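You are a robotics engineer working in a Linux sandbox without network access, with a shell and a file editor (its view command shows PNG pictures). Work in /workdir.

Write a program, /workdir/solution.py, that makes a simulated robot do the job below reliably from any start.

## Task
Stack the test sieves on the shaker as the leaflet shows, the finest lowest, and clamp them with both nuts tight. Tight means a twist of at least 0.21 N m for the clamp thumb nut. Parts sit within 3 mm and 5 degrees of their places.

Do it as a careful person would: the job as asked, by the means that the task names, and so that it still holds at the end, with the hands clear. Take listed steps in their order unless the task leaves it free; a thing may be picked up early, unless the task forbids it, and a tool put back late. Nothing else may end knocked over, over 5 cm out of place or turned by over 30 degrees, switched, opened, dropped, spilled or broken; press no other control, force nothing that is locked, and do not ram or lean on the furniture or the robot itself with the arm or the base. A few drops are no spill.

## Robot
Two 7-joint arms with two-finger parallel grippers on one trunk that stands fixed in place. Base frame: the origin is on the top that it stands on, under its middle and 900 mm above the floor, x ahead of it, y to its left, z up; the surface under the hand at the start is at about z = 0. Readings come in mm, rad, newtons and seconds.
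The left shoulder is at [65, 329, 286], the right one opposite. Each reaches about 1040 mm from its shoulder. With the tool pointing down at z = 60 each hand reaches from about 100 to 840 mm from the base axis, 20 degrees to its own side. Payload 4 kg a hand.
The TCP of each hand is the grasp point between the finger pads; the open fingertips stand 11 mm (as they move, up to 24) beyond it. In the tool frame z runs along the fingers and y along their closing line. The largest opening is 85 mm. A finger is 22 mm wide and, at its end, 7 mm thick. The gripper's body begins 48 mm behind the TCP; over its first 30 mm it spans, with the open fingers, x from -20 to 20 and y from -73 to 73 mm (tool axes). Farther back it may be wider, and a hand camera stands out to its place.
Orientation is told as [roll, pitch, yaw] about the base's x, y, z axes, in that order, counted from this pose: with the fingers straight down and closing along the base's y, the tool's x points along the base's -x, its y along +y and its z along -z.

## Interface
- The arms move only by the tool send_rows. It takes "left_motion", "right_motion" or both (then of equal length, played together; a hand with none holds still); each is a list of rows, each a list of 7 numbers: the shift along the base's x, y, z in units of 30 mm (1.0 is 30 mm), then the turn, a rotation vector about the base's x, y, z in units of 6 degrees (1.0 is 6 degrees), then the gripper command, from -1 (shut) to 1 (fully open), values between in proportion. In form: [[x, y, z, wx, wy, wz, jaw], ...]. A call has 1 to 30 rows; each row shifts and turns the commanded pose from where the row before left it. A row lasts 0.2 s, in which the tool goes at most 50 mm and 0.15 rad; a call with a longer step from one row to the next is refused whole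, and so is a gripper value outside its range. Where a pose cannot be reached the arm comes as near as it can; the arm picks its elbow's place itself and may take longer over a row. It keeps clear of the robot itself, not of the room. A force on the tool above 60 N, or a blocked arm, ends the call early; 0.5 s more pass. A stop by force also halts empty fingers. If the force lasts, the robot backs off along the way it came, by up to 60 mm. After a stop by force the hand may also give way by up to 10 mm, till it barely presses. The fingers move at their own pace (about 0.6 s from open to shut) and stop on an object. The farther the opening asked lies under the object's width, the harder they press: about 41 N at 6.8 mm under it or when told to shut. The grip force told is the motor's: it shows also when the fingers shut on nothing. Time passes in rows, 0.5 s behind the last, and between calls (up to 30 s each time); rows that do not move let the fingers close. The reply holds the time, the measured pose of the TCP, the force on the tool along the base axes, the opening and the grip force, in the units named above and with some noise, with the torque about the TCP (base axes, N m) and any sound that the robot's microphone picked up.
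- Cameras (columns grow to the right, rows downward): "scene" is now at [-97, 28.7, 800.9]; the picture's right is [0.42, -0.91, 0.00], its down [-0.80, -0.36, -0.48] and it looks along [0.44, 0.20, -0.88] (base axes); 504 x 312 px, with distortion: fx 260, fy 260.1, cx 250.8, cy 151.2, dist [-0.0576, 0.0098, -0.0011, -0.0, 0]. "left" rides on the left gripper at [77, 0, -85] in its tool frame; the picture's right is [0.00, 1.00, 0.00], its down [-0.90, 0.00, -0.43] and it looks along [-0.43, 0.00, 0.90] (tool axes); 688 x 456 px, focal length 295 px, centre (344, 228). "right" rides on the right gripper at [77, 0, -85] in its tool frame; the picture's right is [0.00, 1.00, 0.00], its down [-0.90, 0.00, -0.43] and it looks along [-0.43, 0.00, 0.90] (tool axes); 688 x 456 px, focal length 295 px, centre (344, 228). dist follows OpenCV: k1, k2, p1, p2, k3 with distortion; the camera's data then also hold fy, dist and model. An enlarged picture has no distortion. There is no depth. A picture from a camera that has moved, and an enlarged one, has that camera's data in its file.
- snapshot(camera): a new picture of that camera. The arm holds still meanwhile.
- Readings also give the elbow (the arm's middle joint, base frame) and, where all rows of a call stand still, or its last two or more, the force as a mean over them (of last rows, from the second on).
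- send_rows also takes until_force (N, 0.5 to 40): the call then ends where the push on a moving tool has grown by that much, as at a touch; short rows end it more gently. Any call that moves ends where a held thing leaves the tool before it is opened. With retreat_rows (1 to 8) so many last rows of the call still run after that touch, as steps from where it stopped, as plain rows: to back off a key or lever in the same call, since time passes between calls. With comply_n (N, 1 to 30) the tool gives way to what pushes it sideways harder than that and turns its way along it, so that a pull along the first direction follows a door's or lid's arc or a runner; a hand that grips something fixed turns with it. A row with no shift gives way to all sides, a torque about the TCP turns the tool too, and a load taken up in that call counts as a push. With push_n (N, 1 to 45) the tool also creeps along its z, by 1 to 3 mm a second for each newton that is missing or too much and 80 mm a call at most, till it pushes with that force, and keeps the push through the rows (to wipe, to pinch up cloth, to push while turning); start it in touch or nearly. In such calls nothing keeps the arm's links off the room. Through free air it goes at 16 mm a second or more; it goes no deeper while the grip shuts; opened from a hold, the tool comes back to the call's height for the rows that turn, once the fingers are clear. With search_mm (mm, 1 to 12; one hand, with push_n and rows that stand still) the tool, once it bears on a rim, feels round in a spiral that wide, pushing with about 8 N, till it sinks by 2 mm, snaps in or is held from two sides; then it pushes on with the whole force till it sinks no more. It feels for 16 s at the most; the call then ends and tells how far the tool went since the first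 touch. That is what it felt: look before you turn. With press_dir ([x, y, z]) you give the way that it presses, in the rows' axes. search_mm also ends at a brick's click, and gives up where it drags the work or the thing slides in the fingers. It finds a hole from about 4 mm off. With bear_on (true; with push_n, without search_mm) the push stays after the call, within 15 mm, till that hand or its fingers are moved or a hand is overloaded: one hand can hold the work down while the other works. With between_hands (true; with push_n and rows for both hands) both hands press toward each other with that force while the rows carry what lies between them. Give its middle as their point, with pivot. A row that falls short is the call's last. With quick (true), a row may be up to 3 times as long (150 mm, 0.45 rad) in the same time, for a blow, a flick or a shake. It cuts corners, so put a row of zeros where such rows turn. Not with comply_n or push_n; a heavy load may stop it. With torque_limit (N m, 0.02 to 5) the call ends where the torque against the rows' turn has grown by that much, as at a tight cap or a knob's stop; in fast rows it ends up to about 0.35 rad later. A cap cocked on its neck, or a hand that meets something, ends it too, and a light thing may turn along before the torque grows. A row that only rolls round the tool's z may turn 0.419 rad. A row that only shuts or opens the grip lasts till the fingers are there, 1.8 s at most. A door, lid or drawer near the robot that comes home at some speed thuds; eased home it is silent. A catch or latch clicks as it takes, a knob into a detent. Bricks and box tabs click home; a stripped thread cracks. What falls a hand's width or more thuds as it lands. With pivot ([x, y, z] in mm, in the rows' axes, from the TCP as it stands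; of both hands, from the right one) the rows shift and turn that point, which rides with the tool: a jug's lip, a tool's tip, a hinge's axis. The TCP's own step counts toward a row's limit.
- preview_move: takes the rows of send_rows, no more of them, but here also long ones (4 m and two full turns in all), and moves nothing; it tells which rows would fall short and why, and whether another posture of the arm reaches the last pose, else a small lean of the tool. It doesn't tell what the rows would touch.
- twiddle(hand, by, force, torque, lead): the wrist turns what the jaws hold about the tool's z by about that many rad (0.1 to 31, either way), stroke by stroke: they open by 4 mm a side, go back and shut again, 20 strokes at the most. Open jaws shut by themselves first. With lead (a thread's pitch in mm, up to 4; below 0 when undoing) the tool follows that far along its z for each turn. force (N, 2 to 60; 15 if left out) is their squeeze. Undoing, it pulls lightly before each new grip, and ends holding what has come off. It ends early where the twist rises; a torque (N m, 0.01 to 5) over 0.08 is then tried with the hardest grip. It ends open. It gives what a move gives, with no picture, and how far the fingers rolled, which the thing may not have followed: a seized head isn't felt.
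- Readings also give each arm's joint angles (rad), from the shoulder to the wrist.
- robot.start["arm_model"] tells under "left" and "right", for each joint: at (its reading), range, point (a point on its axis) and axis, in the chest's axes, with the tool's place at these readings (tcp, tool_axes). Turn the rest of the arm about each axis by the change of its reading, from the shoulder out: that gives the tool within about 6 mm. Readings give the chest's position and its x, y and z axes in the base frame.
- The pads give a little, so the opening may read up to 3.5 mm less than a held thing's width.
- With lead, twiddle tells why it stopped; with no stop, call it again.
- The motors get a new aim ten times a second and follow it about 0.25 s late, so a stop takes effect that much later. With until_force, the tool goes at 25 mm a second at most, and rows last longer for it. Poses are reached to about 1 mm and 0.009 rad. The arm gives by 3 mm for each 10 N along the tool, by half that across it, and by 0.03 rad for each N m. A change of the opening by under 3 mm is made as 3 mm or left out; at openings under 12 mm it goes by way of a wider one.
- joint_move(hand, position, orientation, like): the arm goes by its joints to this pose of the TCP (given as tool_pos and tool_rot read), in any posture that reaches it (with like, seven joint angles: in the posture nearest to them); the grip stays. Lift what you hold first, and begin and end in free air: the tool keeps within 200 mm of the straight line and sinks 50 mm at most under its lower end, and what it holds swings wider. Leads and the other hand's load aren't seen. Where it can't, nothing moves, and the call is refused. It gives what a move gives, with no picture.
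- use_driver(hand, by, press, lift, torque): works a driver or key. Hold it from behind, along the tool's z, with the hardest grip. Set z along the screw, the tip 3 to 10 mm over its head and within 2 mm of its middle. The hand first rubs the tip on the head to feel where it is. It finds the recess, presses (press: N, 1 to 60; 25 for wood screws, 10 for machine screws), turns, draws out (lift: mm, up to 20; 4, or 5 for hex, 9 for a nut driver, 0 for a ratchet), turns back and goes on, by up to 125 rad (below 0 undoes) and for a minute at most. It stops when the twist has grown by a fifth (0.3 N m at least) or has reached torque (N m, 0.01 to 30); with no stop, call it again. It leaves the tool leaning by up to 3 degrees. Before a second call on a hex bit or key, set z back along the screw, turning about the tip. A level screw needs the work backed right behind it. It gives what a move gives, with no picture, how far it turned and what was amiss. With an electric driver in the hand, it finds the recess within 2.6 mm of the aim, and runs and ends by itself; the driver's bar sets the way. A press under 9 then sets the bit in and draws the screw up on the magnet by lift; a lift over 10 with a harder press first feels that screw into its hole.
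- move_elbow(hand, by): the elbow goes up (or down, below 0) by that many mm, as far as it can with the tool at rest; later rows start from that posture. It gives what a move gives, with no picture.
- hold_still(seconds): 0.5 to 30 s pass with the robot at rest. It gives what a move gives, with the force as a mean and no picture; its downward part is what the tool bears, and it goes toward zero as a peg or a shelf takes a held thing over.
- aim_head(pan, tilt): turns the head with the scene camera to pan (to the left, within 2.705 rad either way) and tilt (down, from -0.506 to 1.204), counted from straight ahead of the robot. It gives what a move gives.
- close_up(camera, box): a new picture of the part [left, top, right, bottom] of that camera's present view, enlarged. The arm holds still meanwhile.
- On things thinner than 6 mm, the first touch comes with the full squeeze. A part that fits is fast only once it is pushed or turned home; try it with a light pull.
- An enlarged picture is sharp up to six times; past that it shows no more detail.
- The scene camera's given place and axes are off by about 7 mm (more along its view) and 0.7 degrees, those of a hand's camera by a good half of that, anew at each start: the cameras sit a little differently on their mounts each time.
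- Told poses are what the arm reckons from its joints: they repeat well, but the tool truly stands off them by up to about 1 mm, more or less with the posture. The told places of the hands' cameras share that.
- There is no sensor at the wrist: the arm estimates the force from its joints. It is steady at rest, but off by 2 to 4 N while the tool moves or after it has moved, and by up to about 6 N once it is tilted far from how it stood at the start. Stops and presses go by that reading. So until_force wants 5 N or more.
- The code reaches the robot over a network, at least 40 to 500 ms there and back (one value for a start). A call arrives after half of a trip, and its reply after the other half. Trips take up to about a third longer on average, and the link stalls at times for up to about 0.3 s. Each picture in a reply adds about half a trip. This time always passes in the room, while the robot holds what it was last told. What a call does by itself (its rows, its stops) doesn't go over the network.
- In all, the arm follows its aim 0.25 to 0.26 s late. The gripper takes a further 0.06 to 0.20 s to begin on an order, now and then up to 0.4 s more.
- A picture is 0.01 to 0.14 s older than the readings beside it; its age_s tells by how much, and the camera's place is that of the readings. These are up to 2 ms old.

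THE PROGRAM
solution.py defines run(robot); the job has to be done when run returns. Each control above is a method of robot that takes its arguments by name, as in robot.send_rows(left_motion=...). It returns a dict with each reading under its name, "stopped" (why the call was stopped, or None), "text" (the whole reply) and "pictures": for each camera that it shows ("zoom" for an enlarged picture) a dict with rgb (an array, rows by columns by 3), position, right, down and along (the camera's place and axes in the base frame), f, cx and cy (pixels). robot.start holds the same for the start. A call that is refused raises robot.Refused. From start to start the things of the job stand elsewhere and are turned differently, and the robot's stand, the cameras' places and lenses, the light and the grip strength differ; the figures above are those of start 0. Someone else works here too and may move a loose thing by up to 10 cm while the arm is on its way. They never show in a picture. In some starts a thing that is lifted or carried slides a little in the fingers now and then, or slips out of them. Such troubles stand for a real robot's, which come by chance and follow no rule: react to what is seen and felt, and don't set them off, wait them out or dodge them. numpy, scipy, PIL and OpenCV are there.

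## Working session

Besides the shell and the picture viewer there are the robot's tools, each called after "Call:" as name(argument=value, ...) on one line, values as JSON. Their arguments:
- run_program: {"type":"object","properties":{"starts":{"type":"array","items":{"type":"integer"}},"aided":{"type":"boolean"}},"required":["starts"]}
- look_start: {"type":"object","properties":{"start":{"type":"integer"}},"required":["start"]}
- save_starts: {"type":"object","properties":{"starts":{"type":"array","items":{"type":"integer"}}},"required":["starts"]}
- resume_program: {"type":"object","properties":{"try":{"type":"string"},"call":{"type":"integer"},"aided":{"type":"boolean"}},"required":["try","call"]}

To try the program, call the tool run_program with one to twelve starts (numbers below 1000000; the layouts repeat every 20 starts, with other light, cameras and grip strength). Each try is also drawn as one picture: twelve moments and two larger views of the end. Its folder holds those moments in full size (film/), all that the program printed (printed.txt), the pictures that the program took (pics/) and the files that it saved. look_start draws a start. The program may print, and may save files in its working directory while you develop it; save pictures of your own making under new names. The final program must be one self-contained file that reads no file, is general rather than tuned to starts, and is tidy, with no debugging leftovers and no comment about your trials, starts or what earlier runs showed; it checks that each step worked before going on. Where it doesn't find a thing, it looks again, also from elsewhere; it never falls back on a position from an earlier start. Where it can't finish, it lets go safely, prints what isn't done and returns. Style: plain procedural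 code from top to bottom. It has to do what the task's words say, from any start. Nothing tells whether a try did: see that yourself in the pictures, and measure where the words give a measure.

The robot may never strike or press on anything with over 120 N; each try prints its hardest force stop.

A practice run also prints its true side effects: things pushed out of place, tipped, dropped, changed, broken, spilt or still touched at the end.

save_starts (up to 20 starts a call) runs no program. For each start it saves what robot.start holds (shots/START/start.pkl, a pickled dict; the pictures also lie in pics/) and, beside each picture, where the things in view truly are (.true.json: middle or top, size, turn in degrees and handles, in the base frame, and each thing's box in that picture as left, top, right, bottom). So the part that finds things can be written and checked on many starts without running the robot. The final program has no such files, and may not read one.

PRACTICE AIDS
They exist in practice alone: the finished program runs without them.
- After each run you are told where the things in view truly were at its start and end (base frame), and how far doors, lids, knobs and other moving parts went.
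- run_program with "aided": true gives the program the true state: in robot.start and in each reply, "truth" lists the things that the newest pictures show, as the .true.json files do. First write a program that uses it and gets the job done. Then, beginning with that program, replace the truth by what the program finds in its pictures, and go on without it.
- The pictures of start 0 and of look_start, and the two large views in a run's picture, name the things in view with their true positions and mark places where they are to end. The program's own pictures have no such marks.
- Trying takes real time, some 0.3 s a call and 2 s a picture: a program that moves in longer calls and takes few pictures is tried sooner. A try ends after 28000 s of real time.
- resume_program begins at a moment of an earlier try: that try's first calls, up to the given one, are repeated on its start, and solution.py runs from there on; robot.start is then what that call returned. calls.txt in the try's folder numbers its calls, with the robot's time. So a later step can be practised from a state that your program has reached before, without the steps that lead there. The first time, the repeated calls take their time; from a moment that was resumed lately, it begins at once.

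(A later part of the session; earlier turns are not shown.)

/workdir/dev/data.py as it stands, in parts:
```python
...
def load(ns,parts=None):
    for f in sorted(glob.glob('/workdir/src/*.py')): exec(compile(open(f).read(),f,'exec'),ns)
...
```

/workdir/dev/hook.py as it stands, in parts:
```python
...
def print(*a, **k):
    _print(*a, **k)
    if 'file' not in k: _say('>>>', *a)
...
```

```bash
cd /workdir && cut -c1-220 runs/015_start58/log.txt | grep -v plan_ | tail -n +91; echo; cut -c1-200 runs/015_start51/log.txt | grep -v plan_ | grep -E "lower_into|send_rows|>>>|check_seated|nut|bar|lid"; grep -n "fell\|short" runs/015_start58/calls.txt | head; sed -n 183,190p runs/015_start58/calls.txt | cut -c1-300
```

```text
   926 c505 inspect bar #71 q 0.65 at [200.4  30.7  25.3] tilt 0.0 err [0.4 0.7 0.3] true tilt 0
   937 c513 pick bar #72 q 0.59 at [200.3  30.5  25.4] tilt 0.9 err [   0.3    0.5 -283.6] true tilt 0 held [-0.2 -0.  20.8] lean 1.0 open 26.0
   937 c514 measure_held bar #73 q 0.54 at [200.1  30.3 308.5] tilt 0.7 err [ 0.1  0.3 -0.5] true tilt 0 held [-0.2  0.1 22. ] lean 0.5 open 26.0
   941 c519 measure_seat bar #74 q 0.71 at [354.6  33.5 234.3] tilt 0.0 err [0.6 0.5]
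   941 c520 measure_held bar #75 q 0.52 at [284.5  32.3 271.5] tilt 1.4 err [ 0.5  0.3 -1.5] true tilt 1 held [-0.1  0.1 23.1] lean 0.7 open 26.0
   944 c523 measure_held bar #76 q 0.51 at [355.3  36.1 257.8] tilt 0.2 err [ 0.3  0.1 -1.2] true tilt 1 held [-0.1  0.1 22.9] lean 0.7 open 26.0
   950    send_rows stopped in row 5 (right hand): it sank and bears again, or is held from two sides; the commanded pose is now the measured one [354.2, 33.4, 237.1] [1.0, -1.5, 0.6] [0.27, 0.16, 0.04] {'the right tool 
   957 c529 measure_held bar #77 q 0.46 at [356.6  36.2 214.2] tilt 0.7 err [ 2.6  3.2 -1.8] true tilt 0 held [ 3.6  0.1 22.5] lean 1.7 open 26.0
   957 c529 lower_into bar True above [ 1.   0.4 -1.4] F [ 0.6 -2.3  2.2]
   963 c535 check_seated bar #78 q 0.84 at [354.5  33.2 215.1] tilt 4.7 err [ 0.5  0.2 -0.9] true tilt 0
   963 >>> Trouble: the bar does not sit right
   990 c550 inspect bar #79 q 0.68 at [352.8  34.4 215.2] tilt 0.0 err [-1.2  1.4 -0.8] true tilt 0
  1000 c558 pick bar #80 q 0.57 at [352.7  34.3 215.6] tilt 0.5 err [  -1.3    0.3 -109.4] true tilt 0 held [-0.6  0.  20.9] lean 0.6 open 26.0
  1000 c559 measure_held bar #81 q 0.50 at [353.6  34.5 325.8] tilt 2.4 err [-0.4  0.5  0.8] true tilt 0 held [-0.5  0.2 20.1] lean 2.5 open 26.0
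  1013 c564 measure_seat bar #82 q 0.69 at [353.1  33.5 234.2] tilt 0.0 err [-0.9  0.5]
  1013 c565 measure_held bar #83 q 0.49 at [281.7  30.2 272.5] tilt 0.4 err [-1.3  0.2  0.5] true tilt 2 held [-0.5  0.3 20.4] lean 2.0 open 26.0
  1017 c568 measure_held bar #84 q 0.51 at [351.3  33.2 257.6] tilt 1.7 err [-0.7  0.2 -0.4] true tilt 2 held [-0.6  0.3 21.3] lean 0.5 open 26.0
  1026 c571 lower_into bar True above [ 1.1 -0.3 -1.2] F [-0.6  1.9  6.9]
  1034 c577 check_seated bar #85 q 0.69 at [351.9  33.2 215.3] tilt 0.5 err [-1.1  0.2 -0.7] true tilt 0
  1066 c594 inspect first nut #86 q 0.41 at [158.5 310.8  19.2] tilt 0.0 err [ 0.5 -0.2 -0.8] true tilt 0
  1078 c602 pick first nut #87 q 0.65 at [157.8 311.3  18.7] tilt 0.6 err [ -13.2   15.3 -291.3] true tilt 0 held [-0.3  0.  21.5] lean 9.2 open 29.5
  1078 c603 measure_held first nut #88 q 0.60 at [170.4 297.6 308.1] tilt 1.1 err [-0.6  1.6 -1.9] true tilt 0 held [-1.3  0.  22.8] lean 8.7 open 29.5
  1095 c608 measure_seat first nut #89 q 0.82 at [319.2 -13.2 235. ] tilt 0.0 err [0.1 0.1]
  1095 c609 measure_held first nut #90 q 0.52 at [390.7 -24.9 283.5] tilt 0.9 err [ 1.7  0.1 -2.5] true tilt 1 held [-1.6  0.1 23.1] lean 8.3 open 29.3
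  1098 c612 measure_held first nut #91 q 0.50 at [321.  -13.2 259.6] tilt 0.2 err [ 2.  -0.2 -1.4] true tilt 2 held [-1.5  0.1 22.9] lean 8.2 open 29.3
  1103 c614 lower_into first nut True above [-0.2  0.2 -0.7] F [0.9 0.1 1. ]
  1121 c625 inspect second nut #92 q 0.48 at [ 141.8 -274.9   15.1] tilt 87.6 err [3.8 0.1 0.1] true tilt 90
  1132 c633 pick second nut #93 q 0.47 at [ 139.4 -275.2   13.9] tilt 89.0 err [ -73.6   -4.2 -301.1] true tilt 90 held [ 0.8  0.  21.2] lean 131.5 open 29.3
  1132 c634 measure_held second nut #94 q 0.49 at [ 213.3 -271.6  313.8] tilt 91.3 err [ 0.3 -0.6 -1.2] true tilt 90 held [ 0.7  0.1 21.5] lean 133.7 open 29.3
  1148 c643 set_down second nut 
  1161 c651 inspect second nut #95 q 0.44 at [ 242.5 -100.    27.1] tilt 90.6 err [-1.5  1.   0.1] true tilt 90
  1173 c659 pick second nut #96 q 0.66 at [ 243.7 -100.9   25.7] tilt 90.0 err [ -75.3  -87.9 -209.3] true tilt 0 held [-1.3  0.  21. ] lean 70.0 open 30.0
  1173 c660 measure_held second nut #97 q 0.53 at [221.3 -58.9 311.3] tilt 90.4 err [ 0.3  0.1 -0.7] true tilt 90 held [-1.9  0.1 21.7] lean 69.7 open 30.0
  1192 c671 set_down second nut 
  1215 c678 inspect second nut #98 q 0.48 at [ 327.4 -152.    19.2] tilt 0.0 err [ 0.4 -0.  -0.8] true tilt 0
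  1227 c686 pick second nut #99 q 0.67 at [ 327.4 -151.6   18.9] tilt 0.5 err [   8.4 -138.6 -216.1] true tilt 0 held [-0.2 -0.  20.5] lean 0.7 open 29.5
  1227 c687 measure_held second nut #100 q 0.52 at [ 327.2 -151.6  308.9] tilt 1.4 err [ 0.2  0.4 -1.1] true tilt 1 held [-0.6  0.2 21.2] lean 1.3 open 29.5
  1236 c691 measure_seat second nut #101 q 0.90 at [388.9  79.8 235. ] tilt 0.0 err [-0.   0.5]
  1236 c692 measure_held second nut #102 q 0.56 at [313.3  59.1 271.5] tilt 0.3 err [-0.7  0.1 -1.5] true tilt 1 held [-0.7  0.1 21.3] lean 1.4 open 29.5
  1238 c695 measure_held second nut #103 q 0.53 at [388.6  81.3 260.4] tilt 0.7 err [ 0.6 -0.7 -0.6] true tilt 1 held [-0.2  0.2 20.7] lean 1.0 open 29.5
  1244    send_rows stopped in row 5 (right hand): it sank and bears again, or is held from two sides; the commanded pose is now the measured one [388.5, 79.1, 255.8] [1.0, -0.7, 1.2] [0.26, 0.13, 0.02] {'the right tool 
  1252 c701 measure_held second nut #104 q 0.53 at [389.   79.7 235. ] tilt 0.2 err [ 1.  -0.3 -0. ] true tilt 0 held [ 0.3  0.1 20.2] lean 1.5 open 29.5
  1252 c701 lower_into second nut True above [ 1.3 -2.3  0.5] F [ 0.1 -1.8  0.8]
  1267 >>> The sieves are stacked and both nuts are tight.

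   130 c65 survey  200  [423. 117.  24.] 1 | 400  [ 229. -180.   24.] 1 | 600  [215. 214.  24.] 4 | 800  [459. -70.  25.] 2 | 1000 [448.  14.  24.] 1 | 1200 [ 275. -301.   25.] 1 | bar [243. -24.  23.
   218 c97 lower_into pan True above [ 0.8 -0.7  0.8] F [ 0.8  0.7 -0.5]
   226 c103 check_seated pan #6 q 0.64 at [342.3 -19.9  59.2] tilt 0.8 err [0.3 0.1 0.2] true tilt 0
   302    send_rows stopped in row 5 (left hand): it sank and bears again, or is held from two sides; the commanded pose is now the measured one [342.2, -19.8, 95.0] [-0.3, -0.7, 1.4] [0.16, 0.01, -0.
   309 c141 lower_into 200 um sieve True above [ 0.6  1.4 -0.1] F [ 0.3 -1.6  0.8]
   318 c147 check_seated 200 um sieve #14 q 0.73 at [342.7 -20.   78.8] tilt 0.5 err [-0.3  0.  -0.2] true tilt 0
   372    send_rows stopped in row 5 (left hand): it sank and bears again, or is held from two sides; the commanded pose is now the measured one [344.3, -20.4, 114.1] [0.4, -0.1, 2.6] [-0.03, 0.05, -0
   378 c177 lower_into 400 um sieve True above [-0.4 -2.6 -1.3] F [ 0.  -0.4  6.5]
   388 c183 check_seated 400 um sieve #22 q 0.75 at [343.9 -20.4  98.6] tilt 0.2 err [-0.1  0.6 -0.4] true tilt 0
   430 >>> Trouble: the 600 um sieve has been moved
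   568 c268 survey  600  [257. 163.  25.] 1 | 800  [459. -70.  25.] 2 | 1000 [449.  14.  24.] 2 | 1200 [ 275. -301.   25.] 2 | bar [243. -24.  23.] 1 | lid [334. 209.  25.] 0 | firs [243. 108.  19.] 4
   662 c301 lower_into 600 um sieve True above [-0.1  0.4  0.3] F [0.5 0.1 0.2]
   670 c307 check_seated 600 um sieve #31 q 0.73 at [342.7 -21.3 119. ] tilt 0.3 err [ 0.7 -0.3  0. ] true tilt 0
   733    send_rows stopped in row 5 (right hand): it sank and bears again, or is held from two sides; the commanded pose is now the measured one [343.1, -21.9, 154.1] [-0.1, 0.0, -1.6] [0.13, -0.09, 
   739 c339 lower_into 800 um sieve True above [-1.2  0.5  0.3] F [ 0.  -0.1 -2.2]
   747 c345 check_seated 800 um sieve #39 q 0.75 at [343.3 -22.7 138.9] tilt 0.4 err [ 0.3 -0.7 -0.1] true tilt 0
   800 c373 lower_into 1000 um sieve True above [0.1 0.1 0. ] F [-0.4 -0.1  0.2]
   810 c379 check_seated 1000 um sieve #46 q 0.74 at [343.1 -19.6 160.1] tilt 0.4 err [0.1 0.4 1.1] true tilt 0
   878    send_rows stopped in row 5 (left hand): it sank and bears again, or is held from two sides; the commanded pose is now the measured one [340.9, -22.7, 194.2] [0.8, -1.9, 0.5] [0.26, 0.27, -0.
   885 c420 lower_into 1200 um sieve True above [-1.3  0.  -1. ] F [ 1.  -1.3  3.8]
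   894 c426 check_seated 1200 um sieve #54 q 0.75 at [341.5 -21.6 178.4] tilt 0.2 err [ 0.5  0.4 -0.6] true tilt 0
   907 c434 inspect lid #55 q 0.44 at [333.4 208.8  24. ] tilt 0.0 err [ 0.4 -0.2  0. ] true tilt 0
   921 c442 pick lid #56 q 0.59 at [332.6 209.   22.9] tilt 0.4 err [  -0.4    1.  -283.1] true tilt 0 held [-0.4 -0.  26.1] lean 0.5 open 24.1
   921 c443 measure_held lid #57 q 0.61 at [332.9 208.7 304.5] tilt 0.4 err [-0.1  0.7 -0.5] true tilt 0 held [-0.4 -0.1 26. ] lean 0.5 open 24.1
   927 c447 measure_seat lid #58 q 0.67 at [341.2 -21.2 179. ] tilt 0.0 err [-1.8 -1.2]
   927 c448 measure_held lid #59 q 0.55 at [297.   42.5 268.1] tilt 0.2 err [ 0.   0.5 -0.9] true tilt 0 held [-0.4 -0.1 26.1] lean 0.5 open 24.1
   932 c451 measure_held lid #60 q 0.48 at [343.3 -20.6 223.4] tilt 0.2 err [ 0.3  0.4 -1.6] true tilt 0 held [-0.3 -0.  26. ] lean 0.4 open 24.1
   939    send_rows stopped in row 5 (left hand): it sank and bears again, or is held from two sides; the commanded pose is now the measured one [341.5, -24.4, 221.9] [1.2, -0.3, 1.8] [0.12, 0.04, -0.
   950 c457 measure_held lid #61 q 0.51 at [341.3 -24.3 196.6] tilt 0.3 err [ 0.3  0.7 -1.4] true tilt 0 held [-0.3 -0.1 25.4] lean 1.0 open 24.1
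   950 c457 lower_into lid True above [-1.7 -4.  -1.4] F [0.6 0.4 5.9]
   958 c463 check_seated lid #62 q 0.70 at [341.7 -23.5 196.8] tilt 0.2 err [-0.3  0.5 -1.2] true tilt 0
   967 c470 inspect bar #63 q 0.71 at [242.7 -23.2  25.4] tilt 0.0 err [-0.3 -0.2  0.4] true tilt 0
   982 c478 pick bar #64 q 0.57 at [242.6 -22.9  25.7] tilt 1.4 err [  -0.4    2.1 -283.3] true tilt 1 held [-0.2  0.  20.3] lean 1.6 open 26.0
   982 c479 measure_held bar #65 q 0.54 at [243.1 -24.5 308.9] tilt 2.1 err [ 0.1  0.5 -0.1] true tilt 1 held [-0.2 -0.2 21. ] lean 1.9 open 26.0
   988 c484 measure_seat bar #66 q 0.55 at [342.7 -20.2 234.3] tilt 0.0 err [-0.3 -0.2]
   988 c485 measure_held bar #67 q 0.53 at [398.2  24.8 271.4] tilt 0.7 err [0.2 0.8 0.4] true tilt 2 held [-0.3 -0.2 20.9] lean 1.8 open 26.0
   992 c488 measure_held bar #68 q 0.53 at [340.8 -19.4 258.6] tilt 0.7 err [-0.2  0.6  0.6] true tilt 2 held [-0.3 -0.2 20.8] lean 2.3 open 26.0
  1004 c491 lower_into bar True above [ 1.1 -1.3 -0.8] F [ 2.3 -0.4  5.7]
  1011 c497 check_seated bar #69 q 0.70 at [341.5 -20.4 214.9] tilt 0.3 err [-0.5  0.6 -1.1] true tilt 0
  1045 c513 inspect first nut #70 q 0.46 at [242.6 108.8  19.2] tilt 0.0 err [ 0.6 -0.2 -0.8] true tilt 0
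  1061 c521 pick first nut #71 q 0.68 at [242.2 109.   19.4] tilt 0.6 err [  -0.8   -0.  -287.6] true tilt 0 held [ 0.1  0.  21.7] lean 0.5 open 29.2
  1061 c522 measure_held first nut #72 q 0.55 at [242.8 108.6 306.2] tilt 1.1 err [-0.2 -0.4 -0.8] true tilt 0 held [-0.2 -0.  22.2] lean 1.0 open 29.2
  1071 c527 measure_seat first nut #73 q 1.00 at [344.4 -78.2 235. ] tilt 0.0 err [-0.6 -0.3]
  1071 c528 measure_held first nut #74 q 0.51 at [ 412.4 -118.5  271.8] tilt 0.8 err [ 0.4 -0.5 -0.2] true tilt 1 held [-0.1  0.  22.1] lean 0.7 open 29.2
  1076 c531 measure_held first nut #75 q 0.50 at [345.  -79.5 260.9] tilt 0.4 err [-0.   0.5 -0.1] true tilt 1 held [ 0.1  0.  21.9] lean 0.7 open 29.2
  1083    send_rows stopped in row 5 (right hand): it sank and bears again, or is held from two sides; the commanded pose is now the measured one [344.0, -78.0, 257.3] [0.1, 0.0, -0.4] [0.14, -0.14, 0
  1090 c537 measure_held first nut #76 q 0.51 at [344.3 -78.1 235.4] tilt 0.8 err [ 0.3 -0.1  0.4] true tilt 0 held [-0.1 -0.  21.8] lean 1.1 open 29.2
  1090 c537 lower_into first nut True above [-1.   2.4  0.5] F [-0.7  0.4 -0.1]
  1110 c548 inspect second nut #77 q 0.43 at [ 195.5 -295.9   15.1] tilt 88.3 err [ 2.5 -0.9  0.1] true tilt 90
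  1124 c556 pick second nut #78 q 0.46 at [ 193.5 -295.7   14.2] tilt 89.4 err [ -55.5   20.3 -296.8] true tilt 90 held [ 0.4 -0.  22.1] lean 120.7 open 29.6
  1124 c557 measure_held second nut #79 q 0.50 at [ 249.6 -316.3  310.3] tilt 89.1 err [ 0.6 -0.3  0.3] true tilt 90 held [ 0.8  0.3 22.9] lean 120.6 open 29.6
  1143 c566 set_down second nut 
  1159 c574 inspect second nut #80 q 0.53 at [ 284.8 -193.7   19.2] tilt 0.0 err [-0.2  0.3 -0.8] true tilt 0
  1206 c596 pick second nut #81 q 0.63 at [ 284.9 -193.1   18.7] tilt 0.4 err [ -59.1 -115.1 -216.3] true tilt 0 held [-0.8 -0.  21.4] lean 0.8 open 29.6
  1206 c597 measure_held second nut #82 q 0.60 at [ 286.  -192.7  307.5] tilt 1.5 err [ 1.   1.3 -1.5] true tilt 1 held [-1.4 -0.1 22.3] lean 1.4 open 29.6
  1214 c602 measure_seat second nut #83 q 0.98 at [341.  38. 235.] tilt 0.0 err [0. 0.]
  1214 c603 measure_held second nut #84 q 0.56 at [354.4 115.3 271.8] tilt 0.3 err [ 0.4  1.3 -1.2] true tilt 1 held [-1.1 -0.2 22. ] lean 1.1 open 29.6
  1217 c606 measure_held second nut #85 q 0.52 at [341.7  39.7 260.2] tilt 0.0 err [ 0.7  0.7 -1.8] true tilt 1 held [-1.  -0.2 21.9] lean 1.1 open 29.6
  1224    send_rows stopped in row 5 (left hand): it sank and bears again, or is held from two sides; the commanded pose is now the measured one [340.8, 37.9, 256.0] [2.4, -2.3, 2.3] [0.3, 0.22, -0.05
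  1232 c612 measure_held second nut #86 q 0.55 at [340.7  38.5 234.7] tilt 0.6 err [-0.3  0.5 -0.3] true tilt 0 held [-0.7 -0.1 21.5] lean 1.7 open 29.6
  1232 c612 lower_into second nut True above [-1.  -1.9 -0.5] F [ 2.  -2.   2.3]
  1249 >>> The sieves are stacked and both nuts are tight.
183 357.7 s send_rows
184 359.1 s send_rows
185 359.2 s close_up
186 361.0 s send_rows
187 362.2 s send_rows
188 363.6 s send_rows
189 364.9 s send_rows
190 365.7 s send_rows
```

```bash
cd /workdir; python3 - <<'E'
import json
d=json.load(open('shots/0/pics/000_scene.true.json')) if __import__('os').path.exists('shots/0/pics/000_scene.true.json') else None
print(json.dumps(d)[:2500] if d else __import__('os').listdir('shots')[:5])
E
```

```text
{"time_s": 0.0, "things": [{"name": "sieve shaker", "centre": [394.0, 78.0, 123.0], "size": [160.0, 100.0, 223.0], "yaw": -131.0, "tilt": 0, "foot_top_z": [12.0, 235.0], "box": [275, 87, 322, 165]}, {"name": "catch pan", "centre": [435.0, -227.0, 25.0], "size": [58.0, 58.0, 26.0], "yaw": 67.0, "tilt": 0, "foot_top_z": [12.0, 38.0], "box": [376, 155, 397, 172]}, {"name": "test sieve", "centre": [415.0, 230.0, 25.0], "size": [58.0, 58.0, 26.0], "yaw": -90.0, "tilt": 0, "foot_top_z": [12.0, 38.0], "box": [252, 113, 268, 129]}, {"name": "test sieve", "centre": [262.0, -96.0, 25.0], "size": [58.0, 58.0, 26.0], "yaw": 136.0, "tilt": 0, "foot_top_z": [12.0, 38.0], "box": [325, 183, 345, 202]}, {"name": "test sieve", "centre": [307.0, 364.0, 25.0], "size": [58.0, 58.0, 26.0], "yaw": -157.0, "tilt": 0, "foot_top_z": [12.0, 38.0], "box": [205, 123, 221, 140]}, {"name": "test sieve", "centre": [394.0, -94.0, 25.0], "size": [58.0, 58.0, 26.0], "yaw": 12.0, "tilt": 0, "foot_top_z": [12.0, 38.0], "box": [336, 149, 355, 168]}, {"name": "test sieve", "centre":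 [323.0, 230.0, 25.0], "size": [58.0, 58.0, 26.0], "yaw": -10.0, "tilt": 0, "foot_top_z": [12.0, 38.0], "box": [241, 132, 258, 149]}, {"name": "test sieve", "centre": [313.0, -196.0, 25.0], "size": [58.0, 58.0, 26.0], "yaw": -81.0, "tilt": 0, "foot_top_z": [12.0, 38.0], "box": [359, 181, 380, 201]}, {"name": "sieve lid", "centre": [402.0, 353.0, 24.0], "size": [58.0, 58.0, 24.0], "yaw": -119.0, "tilt": 0, "foot_top_z": [12.0, 36.0], "box": [221, 108, 237, 120]}, {"name": "clamp bar", "centre": [250.0, 80.0, 25.0], "size": [148.0, 26.0, 10.0], "yaw": -90.0, "tilt": 0, "foot_top_z": [20.0, 30.0], "box": [260, 163, 305, 188]}, {"name": "clamp thumb nut", "centre": [171.0, 338.0, 8.0], "size": [30.0, 30.0, 15.0], "yaw": 24.0, "tilt": 0, "foot_top_z": [0.0, 15.0], "box": [197, 163, 206, 173]}, {"name": "clamp thumb nut", "centre": [193.0, -209.0, 10.0], "size": [30.0, 30.0, 15.0], "yaw": 27.0, "tilt": 27, "foot_top_z": [-5.0, 26.0], "box": [357, 224, 369, 234]}, {"name": "roasted bean jar", "centre": [410.0, 450.0, 50.0], "size": [80.0, 80.0, 100.0], "yaw": -90.0, "tilt": 0, "foot_top_z": [0.0, 100.0], "box": [192, 81, 218, 114]}, {"name": "print key", "centre": [593.0, -60.0, 79.0], "handles": [[593.0, -60.0, 82.0]], "moves": "slides", "axis": [0.0, 0.0, -1.0], "now": -0.0, "shut_open": [0.0, 3.0], "box": [351, 101, 357, 106]}, {"name": "sieve stack leaflet", "centre": [606.0, 281.0, 133.0], "size": [420.0, 193.0, 265.0]
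```

```bash
cd /workdir && ls runs; grep -l twiddle runs/*/calls.txt; for f in $(grep -l twiddle runs/*/calls.txt); do d=$(dirname $f); grep -i -E "roll|twist|twiddle" $d/printed.txt | cut -c1-330 | head -14; done
```

```text
002_start2
003_start2
004_start2
005_start2
006_start0
006_start2
007_start2
008_start2
009_start2
010_start20
010_start21
010_start23
010_start24
010_start25
010_start26
010_start27
010_start31
010_start32
010_start35
010_start38
010_start39
011_start20
011_start23
011_start38
012_start20
013_start20
014_start40
014_start41
014_start42
014_start43
014_start44
014_start45
014_start46
014_start47
014_start48
014_start49
015_start51
015_start58
runs/009_start2/calls.txt
   415.1 [349.8, 137.8, 254.1] [-0.002, 0.0, 1.711] [-2.0, -0.1, -1.0] [-0.05, -0.29, 0.07] 44.4 -2.257 ['fingers rolled: 3.002', 'strokes: 2'] {'fingers rolled': 3.002, 'strokes': 2}
   473.3 [349.7, 137.9, 251.9] [-0.005, -0.004, 2.289] [-3.6, 0.4, -0.3] [-0.15, -0.53, -0.03] 44.4 -1.782 ['fingers rolled: 12.008', 'strokes: 5'] {'fingers rolled': 12.008, 'strokes': 5}
   534.4 [349.0, 137.8, 248.6] [-0.012, -0.005, 0.889] [-2.5, -0.2, 0.9] [-0.1, -0.34, 0.05] 44.4 -3.07 ['fingers rolled: 13.963', 'strokes: 5'] {'fingers rolled': 13.963, 'strokes': 5}
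   587.7 [349.4, 138.3, 247.7] [-0.002, 0.016, 2.449] [-2.8, -0.3, -0.6] [-0.01, -0.57, -0.02] 44.4 -1.67 ['fingers rolled: 8.762', 'strokes: 5', 'stopped: the twist at the wrist rose to the torque asked for'] {'fingers rolled': 8.762, 'strokes': 5}
   599.9 [349.5, 138.3, 247.9] [0.0, 0.014, 2.418] [-3.0, 0.2, -1.7] [-0.07, -0.42, 0.07] 44.4 -1.698 ['fingers rolled: 0.035', 'strokes: 2', 'stopped: the twist at the wrist rose to the torque asked for'] {'fingers rolled': 0.035, 'strokes': 2}
```

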